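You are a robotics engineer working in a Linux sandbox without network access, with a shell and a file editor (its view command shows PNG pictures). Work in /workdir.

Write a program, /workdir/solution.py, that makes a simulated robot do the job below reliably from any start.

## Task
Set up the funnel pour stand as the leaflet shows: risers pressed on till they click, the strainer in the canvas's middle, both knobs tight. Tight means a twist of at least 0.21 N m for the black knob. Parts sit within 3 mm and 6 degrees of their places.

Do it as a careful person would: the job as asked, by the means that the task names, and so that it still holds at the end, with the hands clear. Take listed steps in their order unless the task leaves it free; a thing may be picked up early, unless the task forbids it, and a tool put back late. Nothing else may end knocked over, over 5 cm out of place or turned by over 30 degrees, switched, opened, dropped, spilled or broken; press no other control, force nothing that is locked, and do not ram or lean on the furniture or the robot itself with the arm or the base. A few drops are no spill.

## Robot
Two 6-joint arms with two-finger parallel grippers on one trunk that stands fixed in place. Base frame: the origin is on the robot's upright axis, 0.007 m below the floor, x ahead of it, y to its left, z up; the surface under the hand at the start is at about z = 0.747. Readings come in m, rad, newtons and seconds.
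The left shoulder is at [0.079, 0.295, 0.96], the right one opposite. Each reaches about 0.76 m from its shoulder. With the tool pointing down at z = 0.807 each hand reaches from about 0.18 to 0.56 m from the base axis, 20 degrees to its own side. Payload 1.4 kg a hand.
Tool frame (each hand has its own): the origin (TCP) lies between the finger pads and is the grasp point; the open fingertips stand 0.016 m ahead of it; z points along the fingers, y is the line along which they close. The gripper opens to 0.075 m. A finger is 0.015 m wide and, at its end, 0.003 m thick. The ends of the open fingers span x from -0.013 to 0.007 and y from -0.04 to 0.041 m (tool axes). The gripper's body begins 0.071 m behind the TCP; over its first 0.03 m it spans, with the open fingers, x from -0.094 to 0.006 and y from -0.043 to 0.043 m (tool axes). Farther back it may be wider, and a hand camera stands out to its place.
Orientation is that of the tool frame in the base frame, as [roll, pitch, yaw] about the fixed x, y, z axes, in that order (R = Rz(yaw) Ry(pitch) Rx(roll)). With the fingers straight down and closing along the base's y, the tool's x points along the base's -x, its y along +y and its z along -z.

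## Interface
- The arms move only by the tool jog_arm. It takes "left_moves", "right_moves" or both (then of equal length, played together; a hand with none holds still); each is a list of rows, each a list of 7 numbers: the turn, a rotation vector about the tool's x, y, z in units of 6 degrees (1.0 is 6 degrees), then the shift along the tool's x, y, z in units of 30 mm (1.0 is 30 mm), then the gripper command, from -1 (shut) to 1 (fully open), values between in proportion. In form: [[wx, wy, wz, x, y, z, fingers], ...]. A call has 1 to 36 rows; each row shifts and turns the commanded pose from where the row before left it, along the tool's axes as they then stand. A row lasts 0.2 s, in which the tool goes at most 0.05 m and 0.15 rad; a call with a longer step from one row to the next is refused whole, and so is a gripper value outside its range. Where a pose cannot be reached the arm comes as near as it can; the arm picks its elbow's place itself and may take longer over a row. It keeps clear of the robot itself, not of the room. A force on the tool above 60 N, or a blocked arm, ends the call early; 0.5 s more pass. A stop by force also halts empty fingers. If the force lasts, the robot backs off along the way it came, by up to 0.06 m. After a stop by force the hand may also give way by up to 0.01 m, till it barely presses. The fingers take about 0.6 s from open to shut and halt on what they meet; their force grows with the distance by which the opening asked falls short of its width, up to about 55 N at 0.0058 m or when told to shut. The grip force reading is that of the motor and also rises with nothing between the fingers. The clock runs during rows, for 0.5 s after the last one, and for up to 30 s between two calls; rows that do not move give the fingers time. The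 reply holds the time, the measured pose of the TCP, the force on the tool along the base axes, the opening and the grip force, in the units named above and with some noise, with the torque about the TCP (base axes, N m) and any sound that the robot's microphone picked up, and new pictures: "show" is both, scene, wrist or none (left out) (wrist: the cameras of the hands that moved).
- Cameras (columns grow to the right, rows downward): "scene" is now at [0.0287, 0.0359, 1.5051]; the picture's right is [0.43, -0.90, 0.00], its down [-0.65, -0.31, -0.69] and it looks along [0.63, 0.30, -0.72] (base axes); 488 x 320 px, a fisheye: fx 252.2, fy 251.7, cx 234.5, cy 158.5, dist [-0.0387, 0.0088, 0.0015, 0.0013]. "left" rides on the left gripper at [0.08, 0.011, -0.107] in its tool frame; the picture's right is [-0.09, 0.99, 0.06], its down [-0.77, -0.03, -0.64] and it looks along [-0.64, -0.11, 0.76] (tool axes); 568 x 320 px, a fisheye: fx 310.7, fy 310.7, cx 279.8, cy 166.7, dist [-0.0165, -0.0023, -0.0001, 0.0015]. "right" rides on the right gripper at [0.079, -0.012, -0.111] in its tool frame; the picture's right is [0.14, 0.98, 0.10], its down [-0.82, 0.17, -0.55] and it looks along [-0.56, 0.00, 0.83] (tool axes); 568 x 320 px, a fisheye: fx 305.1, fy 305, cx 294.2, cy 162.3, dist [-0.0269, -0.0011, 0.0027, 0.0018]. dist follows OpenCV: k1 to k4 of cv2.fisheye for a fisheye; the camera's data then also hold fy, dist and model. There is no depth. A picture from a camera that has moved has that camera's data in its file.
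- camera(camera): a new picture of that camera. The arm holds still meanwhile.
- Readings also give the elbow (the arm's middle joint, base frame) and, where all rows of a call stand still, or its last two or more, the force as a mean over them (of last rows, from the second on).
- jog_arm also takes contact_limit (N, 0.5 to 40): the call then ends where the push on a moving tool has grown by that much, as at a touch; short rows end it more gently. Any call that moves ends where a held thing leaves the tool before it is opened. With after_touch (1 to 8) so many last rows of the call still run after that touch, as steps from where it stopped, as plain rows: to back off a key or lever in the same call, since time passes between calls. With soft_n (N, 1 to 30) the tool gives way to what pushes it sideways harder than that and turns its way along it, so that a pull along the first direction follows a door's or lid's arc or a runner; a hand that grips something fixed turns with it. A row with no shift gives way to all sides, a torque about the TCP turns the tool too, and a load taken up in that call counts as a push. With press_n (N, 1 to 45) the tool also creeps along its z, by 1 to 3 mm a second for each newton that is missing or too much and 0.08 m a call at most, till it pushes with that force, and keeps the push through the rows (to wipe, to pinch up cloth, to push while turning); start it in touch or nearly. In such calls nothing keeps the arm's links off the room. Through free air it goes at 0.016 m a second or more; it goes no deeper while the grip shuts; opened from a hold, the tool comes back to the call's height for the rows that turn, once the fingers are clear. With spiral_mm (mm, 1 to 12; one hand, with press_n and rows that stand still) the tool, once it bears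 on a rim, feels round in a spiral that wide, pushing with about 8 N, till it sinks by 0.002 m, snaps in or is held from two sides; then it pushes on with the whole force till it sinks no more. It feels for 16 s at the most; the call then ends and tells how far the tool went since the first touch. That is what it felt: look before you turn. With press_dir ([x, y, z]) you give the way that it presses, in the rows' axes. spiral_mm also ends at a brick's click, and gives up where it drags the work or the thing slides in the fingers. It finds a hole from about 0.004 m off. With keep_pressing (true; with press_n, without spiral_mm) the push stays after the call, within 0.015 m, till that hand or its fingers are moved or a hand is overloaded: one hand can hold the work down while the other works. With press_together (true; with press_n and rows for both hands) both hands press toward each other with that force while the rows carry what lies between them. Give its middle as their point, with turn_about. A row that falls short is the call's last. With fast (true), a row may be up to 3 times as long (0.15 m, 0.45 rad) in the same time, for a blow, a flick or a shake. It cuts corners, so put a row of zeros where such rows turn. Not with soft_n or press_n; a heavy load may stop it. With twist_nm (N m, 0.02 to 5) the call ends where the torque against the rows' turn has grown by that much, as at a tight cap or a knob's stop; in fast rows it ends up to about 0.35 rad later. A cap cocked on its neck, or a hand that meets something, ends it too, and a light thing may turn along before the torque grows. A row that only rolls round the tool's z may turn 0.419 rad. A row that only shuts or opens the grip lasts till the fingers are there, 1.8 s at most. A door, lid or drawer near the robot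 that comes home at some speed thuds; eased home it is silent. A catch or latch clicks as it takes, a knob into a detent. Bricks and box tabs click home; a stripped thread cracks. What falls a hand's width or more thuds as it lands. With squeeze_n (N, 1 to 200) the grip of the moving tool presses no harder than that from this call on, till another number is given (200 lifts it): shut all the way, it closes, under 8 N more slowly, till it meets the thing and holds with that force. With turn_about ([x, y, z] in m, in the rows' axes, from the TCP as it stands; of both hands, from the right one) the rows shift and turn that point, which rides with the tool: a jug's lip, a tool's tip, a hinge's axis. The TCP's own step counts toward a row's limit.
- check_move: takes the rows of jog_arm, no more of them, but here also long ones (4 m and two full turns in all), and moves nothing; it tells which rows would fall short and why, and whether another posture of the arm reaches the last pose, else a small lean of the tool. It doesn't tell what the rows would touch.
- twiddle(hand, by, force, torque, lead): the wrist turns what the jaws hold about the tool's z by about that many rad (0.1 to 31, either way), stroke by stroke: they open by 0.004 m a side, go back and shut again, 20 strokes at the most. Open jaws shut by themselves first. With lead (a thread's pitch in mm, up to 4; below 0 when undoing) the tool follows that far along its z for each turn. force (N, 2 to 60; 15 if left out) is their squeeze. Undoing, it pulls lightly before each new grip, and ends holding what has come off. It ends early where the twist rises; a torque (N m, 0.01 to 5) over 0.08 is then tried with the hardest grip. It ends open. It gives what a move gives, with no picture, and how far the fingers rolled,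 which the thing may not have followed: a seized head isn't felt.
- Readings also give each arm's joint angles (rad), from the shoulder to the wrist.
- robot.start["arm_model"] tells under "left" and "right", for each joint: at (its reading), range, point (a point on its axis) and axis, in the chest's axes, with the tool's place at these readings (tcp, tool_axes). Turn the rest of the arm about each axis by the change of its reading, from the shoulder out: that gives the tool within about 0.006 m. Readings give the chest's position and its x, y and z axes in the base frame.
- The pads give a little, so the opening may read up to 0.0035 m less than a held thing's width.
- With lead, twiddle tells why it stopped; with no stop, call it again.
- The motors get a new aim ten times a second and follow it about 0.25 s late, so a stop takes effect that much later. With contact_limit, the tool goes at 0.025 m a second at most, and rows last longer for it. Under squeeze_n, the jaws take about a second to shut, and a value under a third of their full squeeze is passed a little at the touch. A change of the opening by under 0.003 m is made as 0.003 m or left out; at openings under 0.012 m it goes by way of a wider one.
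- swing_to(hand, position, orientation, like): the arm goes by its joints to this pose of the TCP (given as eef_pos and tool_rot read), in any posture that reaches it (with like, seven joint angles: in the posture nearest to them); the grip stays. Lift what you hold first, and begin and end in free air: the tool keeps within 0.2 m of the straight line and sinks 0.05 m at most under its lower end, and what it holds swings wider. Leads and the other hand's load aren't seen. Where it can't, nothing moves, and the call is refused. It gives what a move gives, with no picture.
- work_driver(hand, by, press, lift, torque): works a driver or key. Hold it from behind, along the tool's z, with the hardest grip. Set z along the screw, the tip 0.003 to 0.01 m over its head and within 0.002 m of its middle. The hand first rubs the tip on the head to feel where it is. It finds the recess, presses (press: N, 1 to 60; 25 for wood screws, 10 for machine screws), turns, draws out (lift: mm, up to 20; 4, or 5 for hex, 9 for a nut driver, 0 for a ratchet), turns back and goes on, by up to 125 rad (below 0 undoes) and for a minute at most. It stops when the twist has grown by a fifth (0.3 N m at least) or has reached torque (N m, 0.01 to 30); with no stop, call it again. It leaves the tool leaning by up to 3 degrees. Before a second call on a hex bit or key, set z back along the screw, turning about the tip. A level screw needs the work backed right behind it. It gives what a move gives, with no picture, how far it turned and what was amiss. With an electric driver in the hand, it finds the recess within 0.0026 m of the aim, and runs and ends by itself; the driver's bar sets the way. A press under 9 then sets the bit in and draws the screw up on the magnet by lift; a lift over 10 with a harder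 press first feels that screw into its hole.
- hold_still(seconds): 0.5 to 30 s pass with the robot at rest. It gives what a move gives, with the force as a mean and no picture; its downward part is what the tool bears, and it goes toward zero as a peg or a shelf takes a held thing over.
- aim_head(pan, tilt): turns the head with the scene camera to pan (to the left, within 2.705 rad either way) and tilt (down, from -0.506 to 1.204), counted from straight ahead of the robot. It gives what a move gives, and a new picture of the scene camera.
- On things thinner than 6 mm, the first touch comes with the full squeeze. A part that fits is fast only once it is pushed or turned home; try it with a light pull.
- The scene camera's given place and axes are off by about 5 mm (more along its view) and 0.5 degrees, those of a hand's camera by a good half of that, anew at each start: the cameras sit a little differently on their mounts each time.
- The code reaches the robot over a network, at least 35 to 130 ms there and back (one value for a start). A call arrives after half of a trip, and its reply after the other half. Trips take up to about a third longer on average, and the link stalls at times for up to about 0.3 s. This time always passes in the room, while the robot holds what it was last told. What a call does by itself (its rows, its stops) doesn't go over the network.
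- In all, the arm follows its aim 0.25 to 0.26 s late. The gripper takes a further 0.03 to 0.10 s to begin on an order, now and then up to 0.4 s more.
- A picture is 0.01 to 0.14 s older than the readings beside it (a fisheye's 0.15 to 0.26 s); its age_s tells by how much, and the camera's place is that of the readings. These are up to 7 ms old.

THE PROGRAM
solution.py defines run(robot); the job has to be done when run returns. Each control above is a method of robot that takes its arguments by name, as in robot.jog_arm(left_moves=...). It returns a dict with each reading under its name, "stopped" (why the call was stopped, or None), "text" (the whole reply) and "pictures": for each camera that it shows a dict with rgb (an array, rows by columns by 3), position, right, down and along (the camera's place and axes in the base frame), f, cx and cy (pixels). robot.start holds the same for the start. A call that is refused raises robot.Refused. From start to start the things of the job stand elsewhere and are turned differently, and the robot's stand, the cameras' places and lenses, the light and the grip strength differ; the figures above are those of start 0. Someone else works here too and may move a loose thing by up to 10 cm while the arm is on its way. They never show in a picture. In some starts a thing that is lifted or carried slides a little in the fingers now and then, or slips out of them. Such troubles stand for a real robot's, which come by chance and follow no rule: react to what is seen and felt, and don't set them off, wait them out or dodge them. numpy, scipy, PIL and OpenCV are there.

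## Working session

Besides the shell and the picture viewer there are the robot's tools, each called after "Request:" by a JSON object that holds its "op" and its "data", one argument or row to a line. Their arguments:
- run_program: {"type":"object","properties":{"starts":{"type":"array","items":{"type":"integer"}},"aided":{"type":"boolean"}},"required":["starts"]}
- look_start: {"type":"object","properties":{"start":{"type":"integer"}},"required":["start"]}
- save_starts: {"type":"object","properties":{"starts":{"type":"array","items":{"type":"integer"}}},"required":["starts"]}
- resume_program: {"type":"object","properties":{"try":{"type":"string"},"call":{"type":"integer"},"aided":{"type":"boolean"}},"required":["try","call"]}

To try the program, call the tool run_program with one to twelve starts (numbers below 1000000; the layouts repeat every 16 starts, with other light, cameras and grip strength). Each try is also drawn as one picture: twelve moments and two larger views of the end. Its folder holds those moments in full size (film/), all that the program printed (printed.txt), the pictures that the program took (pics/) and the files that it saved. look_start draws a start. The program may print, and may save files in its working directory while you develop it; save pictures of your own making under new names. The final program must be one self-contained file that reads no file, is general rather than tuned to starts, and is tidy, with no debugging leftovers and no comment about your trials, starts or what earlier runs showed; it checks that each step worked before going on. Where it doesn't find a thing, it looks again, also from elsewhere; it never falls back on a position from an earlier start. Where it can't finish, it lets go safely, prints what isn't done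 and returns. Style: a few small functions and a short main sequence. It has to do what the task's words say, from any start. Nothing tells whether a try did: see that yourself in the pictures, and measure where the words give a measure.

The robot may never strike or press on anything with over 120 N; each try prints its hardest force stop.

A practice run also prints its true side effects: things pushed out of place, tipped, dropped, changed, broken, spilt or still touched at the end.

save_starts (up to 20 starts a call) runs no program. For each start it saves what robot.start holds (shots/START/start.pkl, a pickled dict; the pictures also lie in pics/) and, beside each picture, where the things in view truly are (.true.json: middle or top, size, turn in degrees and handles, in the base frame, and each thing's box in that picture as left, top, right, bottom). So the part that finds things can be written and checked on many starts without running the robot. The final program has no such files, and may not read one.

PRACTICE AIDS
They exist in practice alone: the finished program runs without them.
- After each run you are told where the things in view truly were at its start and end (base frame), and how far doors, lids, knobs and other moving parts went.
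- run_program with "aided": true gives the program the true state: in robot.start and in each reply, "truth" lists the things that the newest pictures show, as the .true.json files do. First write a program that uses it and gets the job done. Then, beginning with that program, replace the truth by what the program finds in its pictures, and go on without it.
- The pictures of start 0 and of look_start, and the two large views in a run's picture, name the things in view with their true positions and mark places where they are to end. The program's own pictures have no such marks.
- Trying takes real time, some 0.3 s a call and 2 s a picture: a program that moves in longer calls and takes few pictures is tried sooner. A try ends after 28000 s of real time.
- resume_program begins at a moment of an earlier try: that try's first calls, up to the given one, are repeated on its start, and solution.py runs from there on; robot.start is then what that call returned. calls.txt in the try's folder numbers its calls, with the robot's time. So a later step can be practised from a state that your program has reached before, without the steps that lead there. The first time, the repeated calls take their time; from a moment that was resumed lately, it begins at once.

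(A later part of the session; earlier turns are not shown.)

Request:
{"op": "run_program", "data": {
  "starts": [224,226,227,228,230,231,232,233,234,235,236,239]
}}

```text
start 224: the program ran to its end; ended at 2915 s after 1656 calls; force stops 0; side effects: none; picture: runs/084_start224/film.png
truly, at the start (base frame, m): drip pan middle [0.502, 0.194, 0.764], turned -89.0 degrees; primed canvas middle [0.49, 0.463, 0.792], turned 92.0 degrees; pink strainer middle [0.385, -0.297, 0.759], turned 6.0 degrees; square post middle [0.297, 0.467, 0.757], turned 98.0 degrees; square post middle [0.368, 0.439, 0.757], turned 109.0 degrees; oak bridge middle [0.304, 0.207, 0.766], turned 100.0 degrees; purple funnel middle [0.641, -0.045, 0.78], turned 94.0 degrees; white funnel middle [0.32, -0.197, 0.78], turned -167.0 degrees; teal funnel middle [0.494, -0.073, 0.761], turned 157.0 degrees; yellow riser middle [0.426, -0.023, 0.762], turned 141.0 degrees; yellow riser middle [0.395, -0.203, 0.762], turned 76.0 degrees; yellow riser middle [0.287, -0.062, 0.762], turned -94.0 degrees; yellow riser middle [0.486, -0.21, 0.762], turned -49.0 degrees; black knob middle [0.3, 0.02, 0.755], turned -145.0 degrees; black knob middle [0.346, -0.016, 0.755], turned 168.0 degrees; wooden trestle middle [0.304, 0.207, 0.754], turned -90.0 degrees
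truly, at the end (base frame, m): drip pan middle [0.492, 0.193, 0.764], turned -91.0 degrees; primed canvas middle [0.492, 0.193, 0.793], turned 0.0 degrees; pink strainer middle [0.494, 0.193, 0.814], turned 30.0 degrees; square post middle [0.491, 0.068, 0.825], turned -92.0 degrees; square post middle [0.494, 0.318, 0.825], turned -94.0 degrees; oak bridge middle [0.492, 0.192, 0.885], turned -90.0 degrees; purple funnel middle [0.492, 0.248, 0.895], turned 137.0 degrees; white funnel middle [0.493, 0.191, 0.895], turned 17.0 degrees; teal funnel middle [0.492, 0.136, 0.895], turned 30.0 degrees; black knob middle [0.491, 0.068, 0.898], turned 45.0 degrees; black knob middle [0.494, 0.318, 0.898], turned -144.0 degrees; wooden rest middle [0.475, 0.446, 0.772], turned -89.0 degrees; wooden trestle middle [0.304, 0.207, 0.754], turned -90.0 degrees
The stand is set up.

start 226: the program ran to its end; ended at 4355 s after 2425 calls; force stops 0; side effects: none; picture: runs/084_start226/film.png
truly, at the start (base frame, m): drip pan middle [0.591, 0.04, 0.766], turned 88.0 degrees; primed canvas middle [0.595, 0.316, 0.794], turned 83.0 degrees; pink strainer middle [0.535, -0.452, 0.762], turned 41.0 degrees; square post middle [0.399, 0.198, 0.759], turned 81.0 degrees; square post middle [0.538, 0.314, 0.759], turned 81.0 degrees; oak bridge middle [0.416, -0.071, 0.768], turned 76.0 degrees; purple funnel middle [0.41, -0.302, 0.782], turned 19.0 degrees; white funnel middle [0.723, -0.312, 0.782], turned -8.0 degrees; teal funnel middle [0.341, -0.282, 0.782], turned -96.0 degrees; yellow riser middle [0.504, -0.305, 0.764], turned 62.0 degrees; yellow riser middle [0.7, -0.214, 0.764], turned -128.0 degrees; yellow riser middle [0.499, -0.378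, 0.764], turned -177.0 degrees; yellow riser middle [0.405, -0.43, 0.764], turned -156.0 degrees; black knob middle [0.518, -0.212, 0.757], turned -149.0 degrees; black knob middle [0.325, -0.182, 0.757], turned -24.0 degrees; wooden trestle middle [0.43, -0.064, 0.756], turned -96.0 degrees
truly, at the end (base frame, m): drip pan middle [0.592, 0.04, 0.766], turned 88.0 degrees; primed canvas middle [0.593, 0.041, 0.796], turned 88.0 degrees; pink strainer middle [0.593, 0.041, 0.817], turned 21.0 degrees; square post middle [0.596, 0.165, 0.828], turned -4.0 degrees; square post middle [0.587, -0.084, 0.828], turned 86.0 degrees; oak bridge middle [0.591, 0.04, 0.887], turned 88.0 degrees; purple funnel middle [0.589, -0.016, 0.897], turned 66.0 degrees; white funnel middle [0.592, 0.04, 0.897], turned 31.0 degrees; teal funnel middle [0.592, 0.096, 0.897], turned -65.0 degrees; black knob middle [0.587, -0.084, 0.9], turned -20.0 degrees; black knob middle [0.596, 0.165, 0.9], turned 70.0 degrees
truly, parts that move: white box lid flap turns from 90 (shut) to 0 (open) degrees: 0 at the start, 0 to 0 on the way, 0 at the end
The stand is set up.

start 227: the program ran to its end; ended at 6730 s after 3216 calls; force stops 0; side effects: rig funnel teal on the floor; picture: runs/084_start227/film.png
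truly, at the start (base frame, m): drip pan middle [0.42, 0.065, 0.758], turned -91.0 degrees; primed canvas middle [0.39, 0.366, 0.786], turned 74.0 degrees; pink strainer middle [0.333, -0.188, 0.753], turned 27.0 degrees; square post middle [0.276, 0.373, 0.751], turned 85.0 degrees; square post middle [0.326, 0.339, 0.751], turned 93.0 degrees; oak bridge middle [0.27, 0.049, 0.76], turned 90.0 degrees; purple funnel middle [0.353, -0.327, 0.774], turned 63.0 degrees; white funnel middle [0.393, -0.221, 0.755], turned 116.0 degrees; teal funnel middle [0.287, -0.41, 0.774], turned -154.0 degrees; yellow riser middle [0.264, -0.163, 0.756], turned 139.0 degrees; yellow riser middle [0.547, -0.182, 0.756], turned -159.0 degrees; yellow riser middle [0.264, -0.326, 0.756], turned -143.0 degrees; yellow riser middle [0.439, -0.393, 0.756], turned -80.0 degrees; black knob middle [0.238, -0.245, 0.749], turned 111.0 degrees; black knob middle [0.6, -0.343, 0.749], turned 137.0 degrees; wooden trestle middle [0.27, 0.049, 0.748], turned -90.0 degrees
truly, at the end (base frame, m): drip pan middle [0.42, 0.065, 0.758], turned -91.0 degrees; primed canvas middle [0.421, 0.065, 0.787], turned -1.0 degrees; pink strainer middle [0.421, 0.066, 0.808], turned -148.0 degrees; square post middle [0.421, 0.19, 0.819], turned -93.0 degrees; square post middle [0.417, -0.06, 0.819], turned 87.0 degrees; oak bridge middle [0.419, 0.065, 0.879], turned 89.0 degrees; purple funnel middle [0.42, 0.121, 0.889], turned -175.0 degrees; white funnel middle [0.418, 0.066, 0.889], turned 42.0 degrees; yellow riser middle [0.461, 0.022, 0.768], turned -65.0 degrees; black knob middle [0.421, 0.19, 0.892], turned -46.0 degrees; black knob middle [0.416, -0.06, 0.892], turned -19.0 degrees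; wooden rest middle [0.397, 0.361, 0.766], turned -106.0 degrees; white box lid flap middle [0.344, 0.86, 0.742], turned to 0.0 degrees (shut 90.0, open 0.0)
truly, parts that move: white box lid flap turns from 90 (shut) to 0 (open) degrees: 0 at the start, 0 to 0 on the way, 0 at the end
Not finished: the teal funnel isn't in its place. Not in place: teal funnel.

start 228: the program ran to its end; ended at 3247 s after 1777 calls; force stops 0; side effects: none; picture: runs/084_start228/film.png
truly, at the start (base frame, m): drip pan middle [0.543, -0.017, 0.75], turned 83.0 degrees; primed canvas middle [0.704, 0.252, 0.778], turned -161.0 degrees; pink strainer middle [0.307, -0.466, 0.746], turned -124.0 degrees; square post middle [0.363, 0.271, 0.743], turned 63.0 degrees; square post middle [0.486, 0.334, 0.743], turned 70.0 degrees; oak bridge middle [0.376, -0.089, 0.752], turned -78.0 degrees; purple funnel middle [0.624, -0.238, 0.766], turned -16.0 degrees; white funnel middle [0.467, -0.29, 0.766], turned 77.0 degrees; teal funnel middle [0.694, -0.446, 0.766], turned -32.0 degrees; yellow riser middle [0.34, -0.362, 0.748], turned -14.0 degrees; yellow riser middle [0.375, -0.471, 0.748], turned 127.0 degrees; yellow riser middle [0.649, -0.344, 0.748], turned -115.0 degrees; yellow riser middle [0.363, -0.271, 0.748], turned -116.0 degrees; black knob middle [0.457, -0.21, 0.741], turned 65.0 degrees; black knob middle [0.42, -0.352, 0.741], turned 145.0 degrees; wooden trestle middle [0.373, -0.072, 0.74], turned -85.0 degrees
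truly, at the end (base frame, m): drip pan middle [0.544, -0.017, 0.75], turned 82.0 degrees; primed canvas middle [0.543, -0.016, 0.78], turned 171.0 degrees; pink strainer middle [0.543, -0.017, 0.801], turned 81.0 degrees; square post middle [0.526, -0.141, 0.812], turned 79.0 degrees; square post middle [0.561, 0.107, 0.812], turned -11.0 degrees; oak bridge middle [0.543, -0.018, 0.871], turned -98.0 degrees; purple funnel middle [0.536, -0.073, 0.881], turned -117.0 degrees; white funnel middle [0.543, -0.018, 0.881], turned 83.0 degrees; teal funnel middle [0.55, 0.038, 0.881], turned -98.0 degrees; black knob middle [0.526, -0.141, 0.884], turned -92.0 degrees; black knob middle [0.561, 0.107, 0.884], turned -123.0 degrees
The stand is set up.

start 230: the program ran to its end; ended at 3000 s after 1642 calls; force stops 0; side effects: none; picture: runs/084_start230/film.png
truly, at the start (base frame, m): drip pan middle [0.497, 0.251, 0.755], turned -73.0 degrees; primed canvas middle [0.429, 0.474, 0.783], turned 162.0 degrees; pink strainer middle [0.337, 0.158, 0.751], turned 151.0 degrees; square post middle [0.255, 0.431, 0.748], turned 124.0 degrees; square post middle [0.328, 0.46, 0.748], turned 106.0 degrees; oak bridge middle [0.242, 0.217, 0.757], turned 96.0 degrees; purple funnel middle [0.432, -0.133, 0.771], turned 145.0 degrees; white funnel middle [0.303, -0.143, 0.771], turned 90.0 degrees; teal funnel middle [0.319, 0.26, 0.771], turned -114.0 degrees; yellow riser middle [0.498, -0.251, 0.753], turned -39.0 degrees; yellow riser middle [0.269, 0.014, 0.753], turned -21.0 degrees; yellow riser middle [0.345, -0.058, 0.753], turned 179.0 degrees; yellow riser middle [0.645, -0.116, 0.753], turned 124.0 degrees; black knob middle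 [0.346, -0.215, 0.746], turned 56.0 degrees; black knob middle [0.627, -0.218, 0.746], turned 22.0 degrees; wooden trestle middle [0.23, 0.219, 0.745], turned -82.0 degrees
truly, at the end (base frame, m): drip pan middle [0.497, 0.251, 0.755], turned -73.0 degrees; primed canvas middle [0.498, 0.252, 0.785], turned 107.0 degrees; pink strainer middle [0.498, 0.252, 0.806], turned -81.0 degrees; square post middle [0.461, 0.37, 0.817], turned -75.0 degrees; square post middle [0.534, 0.132, 0.817], turned 15.0 degrees; oak bridge middle [0.498, 0.251, 0.876], turned 107.0 degrees; purple funnel middle [0.482, 0.305, 0.886], turned 136.0 degrees; white funnel middle [0.499, 0.251, 0.886], turned -72.0 degrees; teal funnel middle [0.514, 0.197, 0.886], turned 135.0 degrees; black knob middle [0.534, 0.132, 0.889], turned -179.0 degrees; black knob middle [0.461, 0.37, 0.889], turned 74.0 degrees; wooden rest middle [0.422, 0.477, 0.763], turned -88.0 degrees; wooden trestle middle [0.23, 0.219, 0.745], turned -82.0 degrees
The stand is set up.

start 231: the program ran to its end; ended at 2344 s after 1287 calls; force stops 0; side effects: none; picture: runs/084_start231/film.png
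truly, at the start (base frame, m): drip pan middle [0.558, -0.061, 0.757], turned -79.0 degrees; primed canvas middle [0.666, 0.205, 0.785], turned 89.0 degrees; pink strainer middle [0.35, -0.337, 0.753], turned -108.0 degrees; square post middle [0.418, 0.196, 0.75], turned 93.0 degrees; square post middle [0.531, 0.243, 0.75], turned 71.0 degrees; oak bridge middle [0.373, -0.093, 0.759], turned 96.0 degrees; purple funnel middle [0.516, -0.508, 0.773], turned -156.0 degrees; white funnel middle [0.726, -0.514, 0.773], turned 167.0 degrees; teal funnel middle [0.513, -0.421, 0.773], turned 135.0 degrees; yellow riser middle [0.485, -0.35, 0.755], turned 63.0 degrees; yellow riser middle [0.418, -0.521, 0.755], turned -104.0 degrees; yellow riser middle [0.69, -0.257, 0.755], turned 108.0 degrees; yellow riser middle [0.44, -0.25, 0.755], turned -90.0 degrees; black knob middle [0.762, -0.432, 0.748], turned -148.0 degrees; black knob middle [0.426, -0.336, 0.748], turned -18.0 degrees
truly, at the end (base frame, m): drip pan middle [0.564, -0.059, 0.757], turned -77.0 degrees; primed canvas middle [0.565, -0.059, 0.787], turned 103.0 degrees; pink strainer middle [0.565, -0.058, 0.808], turned 117.0 degrees; square post middle [0.537, 0.063, 0.819], turned -167.0 degrees; square post middle [0.591, -0.181, 0.819], turned 11.0 degrees; oak bridge middle [0.564, -0.06, 0.878], turned 103.0 degrees; purple funnel middle [0.516, -0.508, 0.773], turned -156.0 degrees; white funnel middle [0.726, -0.514, 0.773], turned 167.0 degrees; teal funnel middle [0.513, -0.421, 0.773], turned 135.0 degrees; black knob middle [0.638, -0.37, 0.748], turned -105.0 degrees; black knob middle [0.591, -0.181, 0.896], turned 15.0 degrees
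Not finished: the knob isn't in its place. Not in place: purple funnel, teal funnel, white funnel, knob.

start 232: the program ran to its end; ended at 2928 s after 1665 calls; force stops 0; side effects: none; picture: runs/084_start232/film.png
truly, at the start (base frame, m): drip pan middle [0.538, -0.104, 0.761], turned -88.0 degrees; primed canvas middle [0.577, 0.169, 0.789], turned 61.0 degrees; pink strainer middle [0.262, -0.434, 0.757], turned -8.0 degrees; square post middle [0.345, 0.198, 0.754], turned 72.0 degrees; square post middle [0.454, 0.172, 0.754], turned 44.0 degrees; oak bridge middle [0.36, -0.025, 0.763], turned 90.0 degrees; purple funnel middle [0.635, -0.41, 0.777], turned -163.0 degrees; white funnel middle [0.329, -0.442, 0.777], turned -25.0 degrees; teal funnel middle [0.433, -0.563, 0.777], turned 68.0 degrees; yellow riser middle [0.463, -0.305, 0.759], turned -171.0 degrees; yellow riser middle [0.317, -0.326, 0.759], turned -103.0 degrees; yellow riser middle [0.297, -0.228, 0.759], turned -160.0 degrees; yellow riser middle [0.38, -0.499, 0.759], turned -92.0 degrees; black knob middle [0.267, -0.532, 0.752], turned -85.0 degrees; black knob middle [0.615, -0.476, 0.752], turned -141.0 degrees; wooden trestle middle [0.367, -0.044, 0.751], turned -88.0 degrees
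truly, at the end (base frame, m): drip pan middle [0.53, -0.103, 0.761], turned -88.0 degrees; primed canvas middle [0.531, -0.102, 0.791], turned 2.0 degrees; pink strainer middle [0.531, -0.103, 0.812], turned 25.0 degrees; square post middle [0.535, -0.227, 0.823], turned 91.0 degrees; square post middle [0.526, 0.021, 0.823], turned -90.0 degrees; oak bridge middle [0.531, -0.103, 0.882], turned 92.0 degrees; purple funnel middle [0.529, -0.046, 0.892], turned -124.0 degrees; white funnel middle [0.532, -0.102, 0.892], turned -137.0 degrees; teal funnel middle [0.533, -0.159, 0.892], turned -155.0 degrees; yellow riser middle [0.573, -0.144, 0.772], turned -100.0 degrees; yellow riser middle [0.489, -0.147, 0.772], turned -66.0 degrees; yellow riser middle [0.571, -0.06, 0.772], turned 94.0 degrees; yellow riser middle [0.487, -0.063, 0.772], turned 3.0 degrees; black knob middle [0.535, -0.227, 0.895], turned 134.0 degrees; black knob middle [0.526, 0.021, 0.895], turned -61.0 degrees; white box right lid wing middle [0.422, 0.805, 0.745], turned to 0.0 degrees (shut 90.0, open 0.0)
truly, parts that move: white box right lid wing turns from 90 (shut) to 0 (open) degrees: 0 at the start, 0 to 0 on the way, 0 at the end
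The stand is set up.

start 233: the program ran to its end; ended at 3576 s after 1888 calls; force stops 0; side effects: none; picture: runs/084_start233/film.png
truly, at the start (base frame, m): drip pan middle [0.556, 0.032, 0.762], turned -74.0 degrees; primed canvas middle [0.593, 0.34, 0.79], turned -156.0 degrees; pink strainer middle [0.401, -0.441, 0.758], turned -81.0 degrees; square post middle [0.463, 0.3, 0.755], turned 87.0 degrees; square post middle [0.395, 0.299, 0.755], turned 106.0 degrees; oak bridge middle [0.347, 0.065, 0.764], turned 103.0 degrees; purple funnel middle [0.358, -0.301, 0.778], turned -23.0 degrees; white funnel middle [0.509, -0.437, 0.778], turned 74.0 degrees; teal funnel middle [0.362, -0.221, 0.778], turned -125.0 degrees; yellow riser middle [0.35, -0.408, 0.76], turned -69.0 degrees; yellow riser middle [0.675, -0.198, 0.76], turned -55.0 degrees; yellow riser middle [0.512, -0.226, 0.76], turned -175.0 degrees; yellow riser middle [0.434, -0.305, 0.76], turned -136.0 degrees; black knob middle [0.392, -0.132, 0.753], turned -111.0 degrees; wooden trestle middle [0.368, 0.067, 0.752], turned -65.0 degrees; funnel stand middle [0.61, -0.257, 0.763], turned -76.0 degrees
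truly, at the end (base frame, m): drip pan middle [0.556, 0.032, 0.762], turned -74.0 degrees; primed canvas middle [0.557, 0.033, 0.792], turned -164.0 degrees; pink strainer middle [0.556, 0.033, 0.813], turned -86.0 degrees; square post middle [0.522, 0.153, 0.824], turned -77.0 degrees; square post middle [0.59, -0.088, 0.824], turned 13.0 degrees; oak bridge middle [0.557, 0.033, 0.883], turned 106.0 degrees; purple funnel middle [0.541, 0.088, 0.893], turned 135.0 degrees; white funnel middle [0.558, 0.033, 0.893], turned 149.0 degrees; teal funnel middle [0.573, -0.021, 0.893], turned -152.0 degrees; black knob middle [0.522, 0.153, 0.896], turned -155.0 degrees; black knob middle [0.59, -0.088, 0.896], turned 27.0 degrees; white box lid flap middle [0.359, 0.829, 0.746], turned to 0.0 degrees (shut 90.0, open 0.0)
truly, parts that move: white box lid flap turns from 90 (shut) to 0 (open) degrees: 0 at the start, 0 to 0 on the way, 0 at the end
The stand is set up.

start 234: the program ran to its end; ended at 6895 s after 3412 calls; force stops 0; side effects: none; picture: runs/084_start234/film.png
truly, at the start (base frame, m): drip pan middle [0.562, 0.045, 0.763], turned -77.0 degrees; primed canvas middle [0.524, 0.308, 0.791], turned 154.0 degrees; pink strainer middle [0.361, -0.388, 0.759], turned 162.0 degrees; square post middle [0.293, 0.295, 0.756], turned 88.0 degrees; square post middle [0.372, 0.342, 0.756], turned 78.0 degrees; oak bridge middle [0.34, 0.035, 0.765], turned 102.0 degrees; purple funnel middle [0.467, -0.296, 0.779], turned 180.0 degrees; white funnel middle [0.479, -0.376, 0.779], turned -49.0 degrees; yellow riser middle [0.67, -0.213, 0.761], turned 55.0 degrees; yellow riser middle [0.351, -0.223, 0.761], turned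 -176.0 degrees; yellow riser middle [0.458, -0.206, 0.761], turned -100.0 degrees; yellow riser middle [0.412, -0.24, 0.761], turned 44.0 degrees; black knob middle [0.533, -0.382, 0.754], turned -92.0 degrees; black knob middle [0.775, -0.248, 0.754], turned 174.0 degrees; wooden trestle middle [0.328, 0.023, 0.753], turned -93.0 degrees; funnel stand middle [0.592, -0.26, 0.764], turned -69.0 degrees
truly, at the end (base frame, m): drip pan middle [0.563, 0.045, 0.763], turned -77.0 degrees; primed canvas middle [0.563, 0.045, 0.793], turned 104.0 degrees; pink strainer middle [0.564, 0.045, 0.814], turned 132.0 degrees; square post middle [0.534, 0.166, 0.825], turned -79.0 degrees; square post middle [0.591, -0.077, 0.825], turned 11.0 degrees; oak bridge middle [0.562, 0.045, 0.884], turned 103.0 degrees; purple funnel middle [0.592, 0.111, 0.817], turned -63.0 degrees; white funnel middle [0.479, -0.376, 0.779], turned -49.0 degrees; teal funnel middle [0.704, -0.355, 0.779], turned 154.0 degrees; black knob middle [0.591, -0.077, 0.897], turned 155.0 degrees; black knob middle [0.534, 0.166, 0.897], turned -111.0 degrees; white box lid flap middle [0.332, 0.824, 0.747], turned to 0.0 degrees (shut 90.0, open 0.0)
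truly, parts that move: white box lid flap turns from 90 (shut) to 0 (open) degrees: 0 at the start, 0 to 0 on the way, 0 at the end; white box right lid wing turns from 90 (shut) to 0 (open) degrees: 0 at the start, 0 to 0 on the way, 0 at the end; white box lid turns from 90 (shut) to 0 (open) degrees: 0 at the start, 0 to 0 on the way, 0 at the end
Not finished: the purple funnel isn't in its place. Not in place: purple funnel, teal funnel, white funnel.

start 235: the program ran to its end; ended at 1669 s after 934 calls; force stops 0; side effects: none; picture: runs/084_start235/film.png
truly, at the start (base frame, m): drip pan middle [0.4, 0.108, 0.748], turned -87.0 degrees; primed canvas middle [0.421, 0.383, 0.776], turned -73.0 degrees; pink strainer middle [0.608, -0.076, 0.744], turned 9.0 degrees; square post middle [0.27, 0.455, 0.741], turned 95.0 degrees; square post middle [0.339, 0.372, 0.741], turned 67.0 degrees; oak bridge middle [0.249, 0.152, 0.75], turned 96.0 degrees; purple funnel middle [0.684, -0.239, 0.764], turned 61.0 degrees; white funnel middle [0.597, -0.271, 0.764], turned 69.0 degrees; teal funnel middle [0.391, -0.309, 0.764], turned 156.0 degrees; yellow riser middle [0.227, -0.249, 0.746], turned 167.0 degrees; yellow riser middle [0.355, -0.214, 0.746], turned -54.0 degrees; yellow riser middle [0.3, -0.267, 0.746], turned -93.0 degrees; yellow riser middle [0.578, -0.14, 0.746], turned 125.0 degrees; black knob middle [0.375, -0.123, 0.739], turned 169.0 degrees; black knob middle [0.265, -0.145, 0.739], turned -38.0 degrees; wooden trestle middle [0.25, 0.158, 0.738], turned -85.0 degrees
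truly, at the end (base frame, m): drip pan middle [0.4, 0.108, 0.748], turned -87.0 degrees; primed canvas middle [0.4, 0.108, 0.778], turned -88.0 degrees; pink strainer middle [0.401, 0.107, 0.799], turned 7.0 degrees; square post middle [0.394, 0.233, 0.81], turned -87.0 degrees; square post middle [0.406, -0.016, 0.81], turned 93.0 degrees; oak bridge middle [0.189, 0.128, 0.736], turned 104.0 degrees; purple funnel middle [0.684, -0.239, 0.764], turned 61.0 degrees; white funnel middle [0.597, -0.271, 0.764], turned 69.0 degrees; teal funnel middle [0.391, -0.309, 0.764], turned 156.0 degrees; black knob middle [0.375, -0.123, 0.739], turned 169.0 degrees; black knob middle [0.265, -0.145, 0.739], turned -38.0 degrees; wooden rest middle [0.418, 0.388, 0.756], turned -75.0 degrees
Not finished: the bridge isn't in its place. Not in place: bridge, purple funnel, teal funnel, white funnel, knob, knob.

start 236: the program ran to its end; ended at 3151 s after 1807 calls; force stops 0; side effects: none; picture: runs/084_start236/film.png
truly, at the start (base frame, m): drip pan middle [0.555, -0.069, 0.765], turned -90.0 degrees; primed canvas middle [0.568, 0.187, 0.793], turned 110.0 degrees; pink strainer middle [0.723, -0.341, 0.76], turned -39.0 degrees; square post middle [0.401, 0.225, 0.758], turned 85.0 degrees; square post middle [0.463, 0.251, 0.758], turned 97.0 degrees; oak bridge middle [0.389, -0.007, 0.767], turned -98.0 degrees; purple funnel middle [0.499, -0.51, 0.781], turned 8.0 degrees; white funnel middle [0.307, -0.472, 0.781], turned 80.0 degrees; teal funnel middle [0.308, -0.154, 0.781], turned 167.0 degrees; yellow riser middle [0.311, -0.221, 0.763], turned -10.0 degrees; yellow riser middle [0.378, -0.285, 0.763], turned -85.0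 degrees; yellow riser middle [0.474, -0.365, 0.763], turned -48.0 degrees; yellow riser middle [0.64, -0.519, 0.763], turned -57.0 degrees; black knob middle [0.466, -0.28, 0.756], turned -63.0 degrees; black knob middle [0.312, -0.371, 0.756], turned 144.0 degrees; wooden trestle middle [0.407, -0.004, 0.755], turned -86.0 degrees
truly, at the end (base frame, m): drip pan middle [0.555, -0.069, 0.765], turned -90.0 degrees; primed canvas middle [0.555, -0.069, 0.795], turned 91.0 degrees; pink strainer middle [0.554, -0.068, 0.816], turned 112.0 degrees; square post middle [0.554, -0.194, 0.827], turned 88.0 degrees; square post middle [0.555, 0.056, 0.827], turned -92.0 degrees; oak bridge middle [0.555, -0.068, 0.886], turned -90.0 degrees; purple funnel middle [0.555, -0.012, 0.896], turned -61.0 degrees; white funnel middle [0.556, -0.068, 0.896], turned -81.0 degrees; teal funnel middle [0.556, -0.124, 0.896], turned -8.0 degrees; yellow riser middle [0.513, -0.027, 0.776], turned 84.0 degrees; yellow riser middle [0.597, -0.027, 0.776], turned -152.0 degrees; yellow riser middle [0.513, -0.111, 0.776], turned -65.0 degrees; black knob middle [0.554, -0.194, 0.899], turned -41.0 degrees; black knob middle [0.555, 0.056, 0.899], turned -59.0 degrees
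The stand is set up.

start 239: the program ran to its end; ended at 2884 s after 1530 calls; force stops 0; side effects: none; picture: runs/084_start239/film.png
truly, at the start (base frame, m): drip pan middle [0.47, 0.082, 0.76], turned -97.0 degrees; primed canvas middle [0.441, 0.348, 0.788], turned -98.0 degrees; pink strainer middle [0.633, -0.049, 0.756], turned -64.0 degrees; square post middle [0.259, 0.31, 0.753], turned 86.0 degrees; square post middle [0.305, 0.296, 0.753], turned 95.0 degrees; oak bridge middle [0.296, 0.061, 0.762], turned 83.0 degrees; purple funnel middle [0.607, -0.219, 0.776], turned -94.0 degrees; white funnel middle [0.498, -0.13, 0.776], turned -71.0 degrees; teal funnel middle [0.555, -0.403, 0.776], turned -118.0 degrees; yellow riser middle [0.433, -0.154, 0.758], turned -157.0 degrees; yellow riser middle [0.27, -0.382, 0.758], turned -130.0 degrees; yellow riser middle [0.645, -0.334, 0.758], turned 93.0 degrees; yellow riser middle [0.442, -0.335, 0.758], turned -156.0 degrees; black knob middle [0.355, -0.256, 0.751], turned -59.0 degrees; black knob middle [0.36, -0.327, 0.751], turned -3.0 degrees; wooden trestle middle [0.282, 0.061, 0.75], turned -90.0 degrees
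truly, at the end (base frame, m): drip pan middle [0.467, 0.083, 0.76], turned -97.0 degrees; primed canvas middle [0.467, 0.084, 0.79], turned 173.0 degrees; pink strainer middle [0.466, 0.083, 0.811], turned -52.0 degrees; square post middle [0.452, -0.041, 0.822], turned -99.0 degrees; square post middle [0.482, 0.207, 0.822], turned -100.0 degrees; oak bridge middle [0.467, 0.082, 0.881], turned 83.0 degrees; purple funnel middle [0.475, 0.138, 0.891], turned -22.0 degrees; white funnel middle [0.468, 0.082, 0.891], turned -71.0 degrees; teal funnel middle [0.462, 0.027, 0.891], turned -79.0 degrees; yellow riser middle [0.43, 0.13, 0.771], turned -15.0 degrees; yellow riser middle [0.514, 0.12, 0.771], turned -94.0 degrees; black knob middle [0.482, 0.207, 0.894], turned -75.0 degrees; black knob middle [0.452, -0.041, 0.894], turned 90.0 degrees; wooden rest middle [0.443, 0.337, 0.768], turned -41.0 degrees; white box lid flap middle [0.314, 0.832, 0.744], turned to 0.0 degrees (shut 90.0, open 0.0)
truly, parts that move: white box lid flap turns from 90 (shut) to 0 (open) degrees: 0 at the start, 0 to 0 on the way, 0 at the end
The stand is set up.
```

```bash
cd /workdir && python3 - <<'E'
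import cv2,numpy as np
ims=[cv2.imread(f'runs/084_start{s}/film.png')[:600] for s in (227,234,235)]
cv2.imwrite('/tmp/m.png',np.vstack(ims))
import glob
for s,lo,hi in (227,1300,1850),(231,1000,1290),(234,1850,2350),(235,780,934):
    d=f'runs/084_start{s}'
    L=[l.split() for l in open(d+'/calls.txt')]
    calls=[int(l[0]) for l in L if l[-1] in('camera','aim_head')];T={int(l[0]):l[1] for l in L if l[0].isdigit()}
    P=sorted(glob.glob(d+'/pics/*.png'),key=lambda f:int(f.split('/')[-1].split('_')[0]))[3:]
    print(s,' '.join('%d%s'%(c,p.split('_')[-1][0]) for c,p in zip(calls,P) if lo<=c<=hi),T[lo],T[min(hi,max(T))])
E
```

```text
227 1427l 1430l 1531l 1537r 1540r 1551r 1556l 1557r 1560l 1561r 1567l 1568r 1588l 1589r 1593l 1597l 1601l 1609l 1612l 1618r 1621r 1632r 1637l 1638r 1642l 1643r 1662l 1663r 1667l 1670l 1678r 1681r 1684r 1687r 1690r 1693r 1696r 1699r 1702r 1705r 1708r 1712r 1715r 1718r 1721r 1727l 1730l 1733l 1736l 1739l 1742l 1745l 1748l 1751l 1754l 1757l 1760l 1763l 1766l 1772r 1775r 1778r 1781r 1786s 1789l 1792l 1795l 1798l 1801l 1804l 1807l 1810l 1813l 1816l 1819l 1822l 1828r 1831r 1835r 1839r 1843r 1847r 1850r 2292.5 3425.6
231 1002l 1005l 1014l 1019r 1020l 1023r 1024l 1036r 1037l 1046r 1047l 1055r 1058r 1061r 1064r 1078r 1083l 1084r 1086l 1087r 1099r 1102r 1152r 1155r 1175r 1178r 1193r 1196r 1199r 1219s 1222r 1225r 1230s 1233r 1238s 1241r 1244r 1249s 1252r 1257s 1260r 1265s 1268r 1271r 1274r 1279s 1282r 1287s 1817.7 2344.0
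234 1850r 1851l 1853r 1854l 1875r 1876l 1878r 1879l 1888r 1889l 1901r 1902l 1904r 1905l 1919r 1920l 1922r 1923l 1951r 1952l 1954r 1955l 1973r 1974l 1976r 1977l 1996r 1997l 1999r 2000l 2025r 2026l 2030r 2035r 2041r 2044r 2052l 2055l 2058l 2064s 2067l 2070l 2073l 2076l 2079l 2082l 2085l 2088l 2091l 2094l 2097l 2100l 2103l 2108r 2111r 2114r 2117r 2121r 2124r 2127r 2130r 2133r 2136r 2139r 2142r 2147l 2150l 2153l 2156l 2161r 2164r 2167r 2170r 2175s 2178l 2181l 2184l 2188l 2191l 2194l 2197l 2200l 2203l 2206l 2211r 2214r 2217r 2220r 2224r 2227r 2230r 2233r 2236r 2239r 2242r 2246r 2252l 2255l 2258l 2261l 2267r 2270r 2273r 2277r 2280r 2283r 2288l 2291l 2294l 2297l 2300l 2303l 2306l 2309l 2314r 2317r 2320r 2323r 2327r 2332s 2335l 2338l 2341l 2345l 2348l 3530.7 4499.9
235 780l 783l 786l 799l 804r 805l 811r 812l 838l 841l 846r 849r 861r 869s 872l 875l 880s 883l 888s 891l 894l 899s 902l 907s 910l 915s 918l 921l 926s 929l 934s 1415.7 1669.1
```

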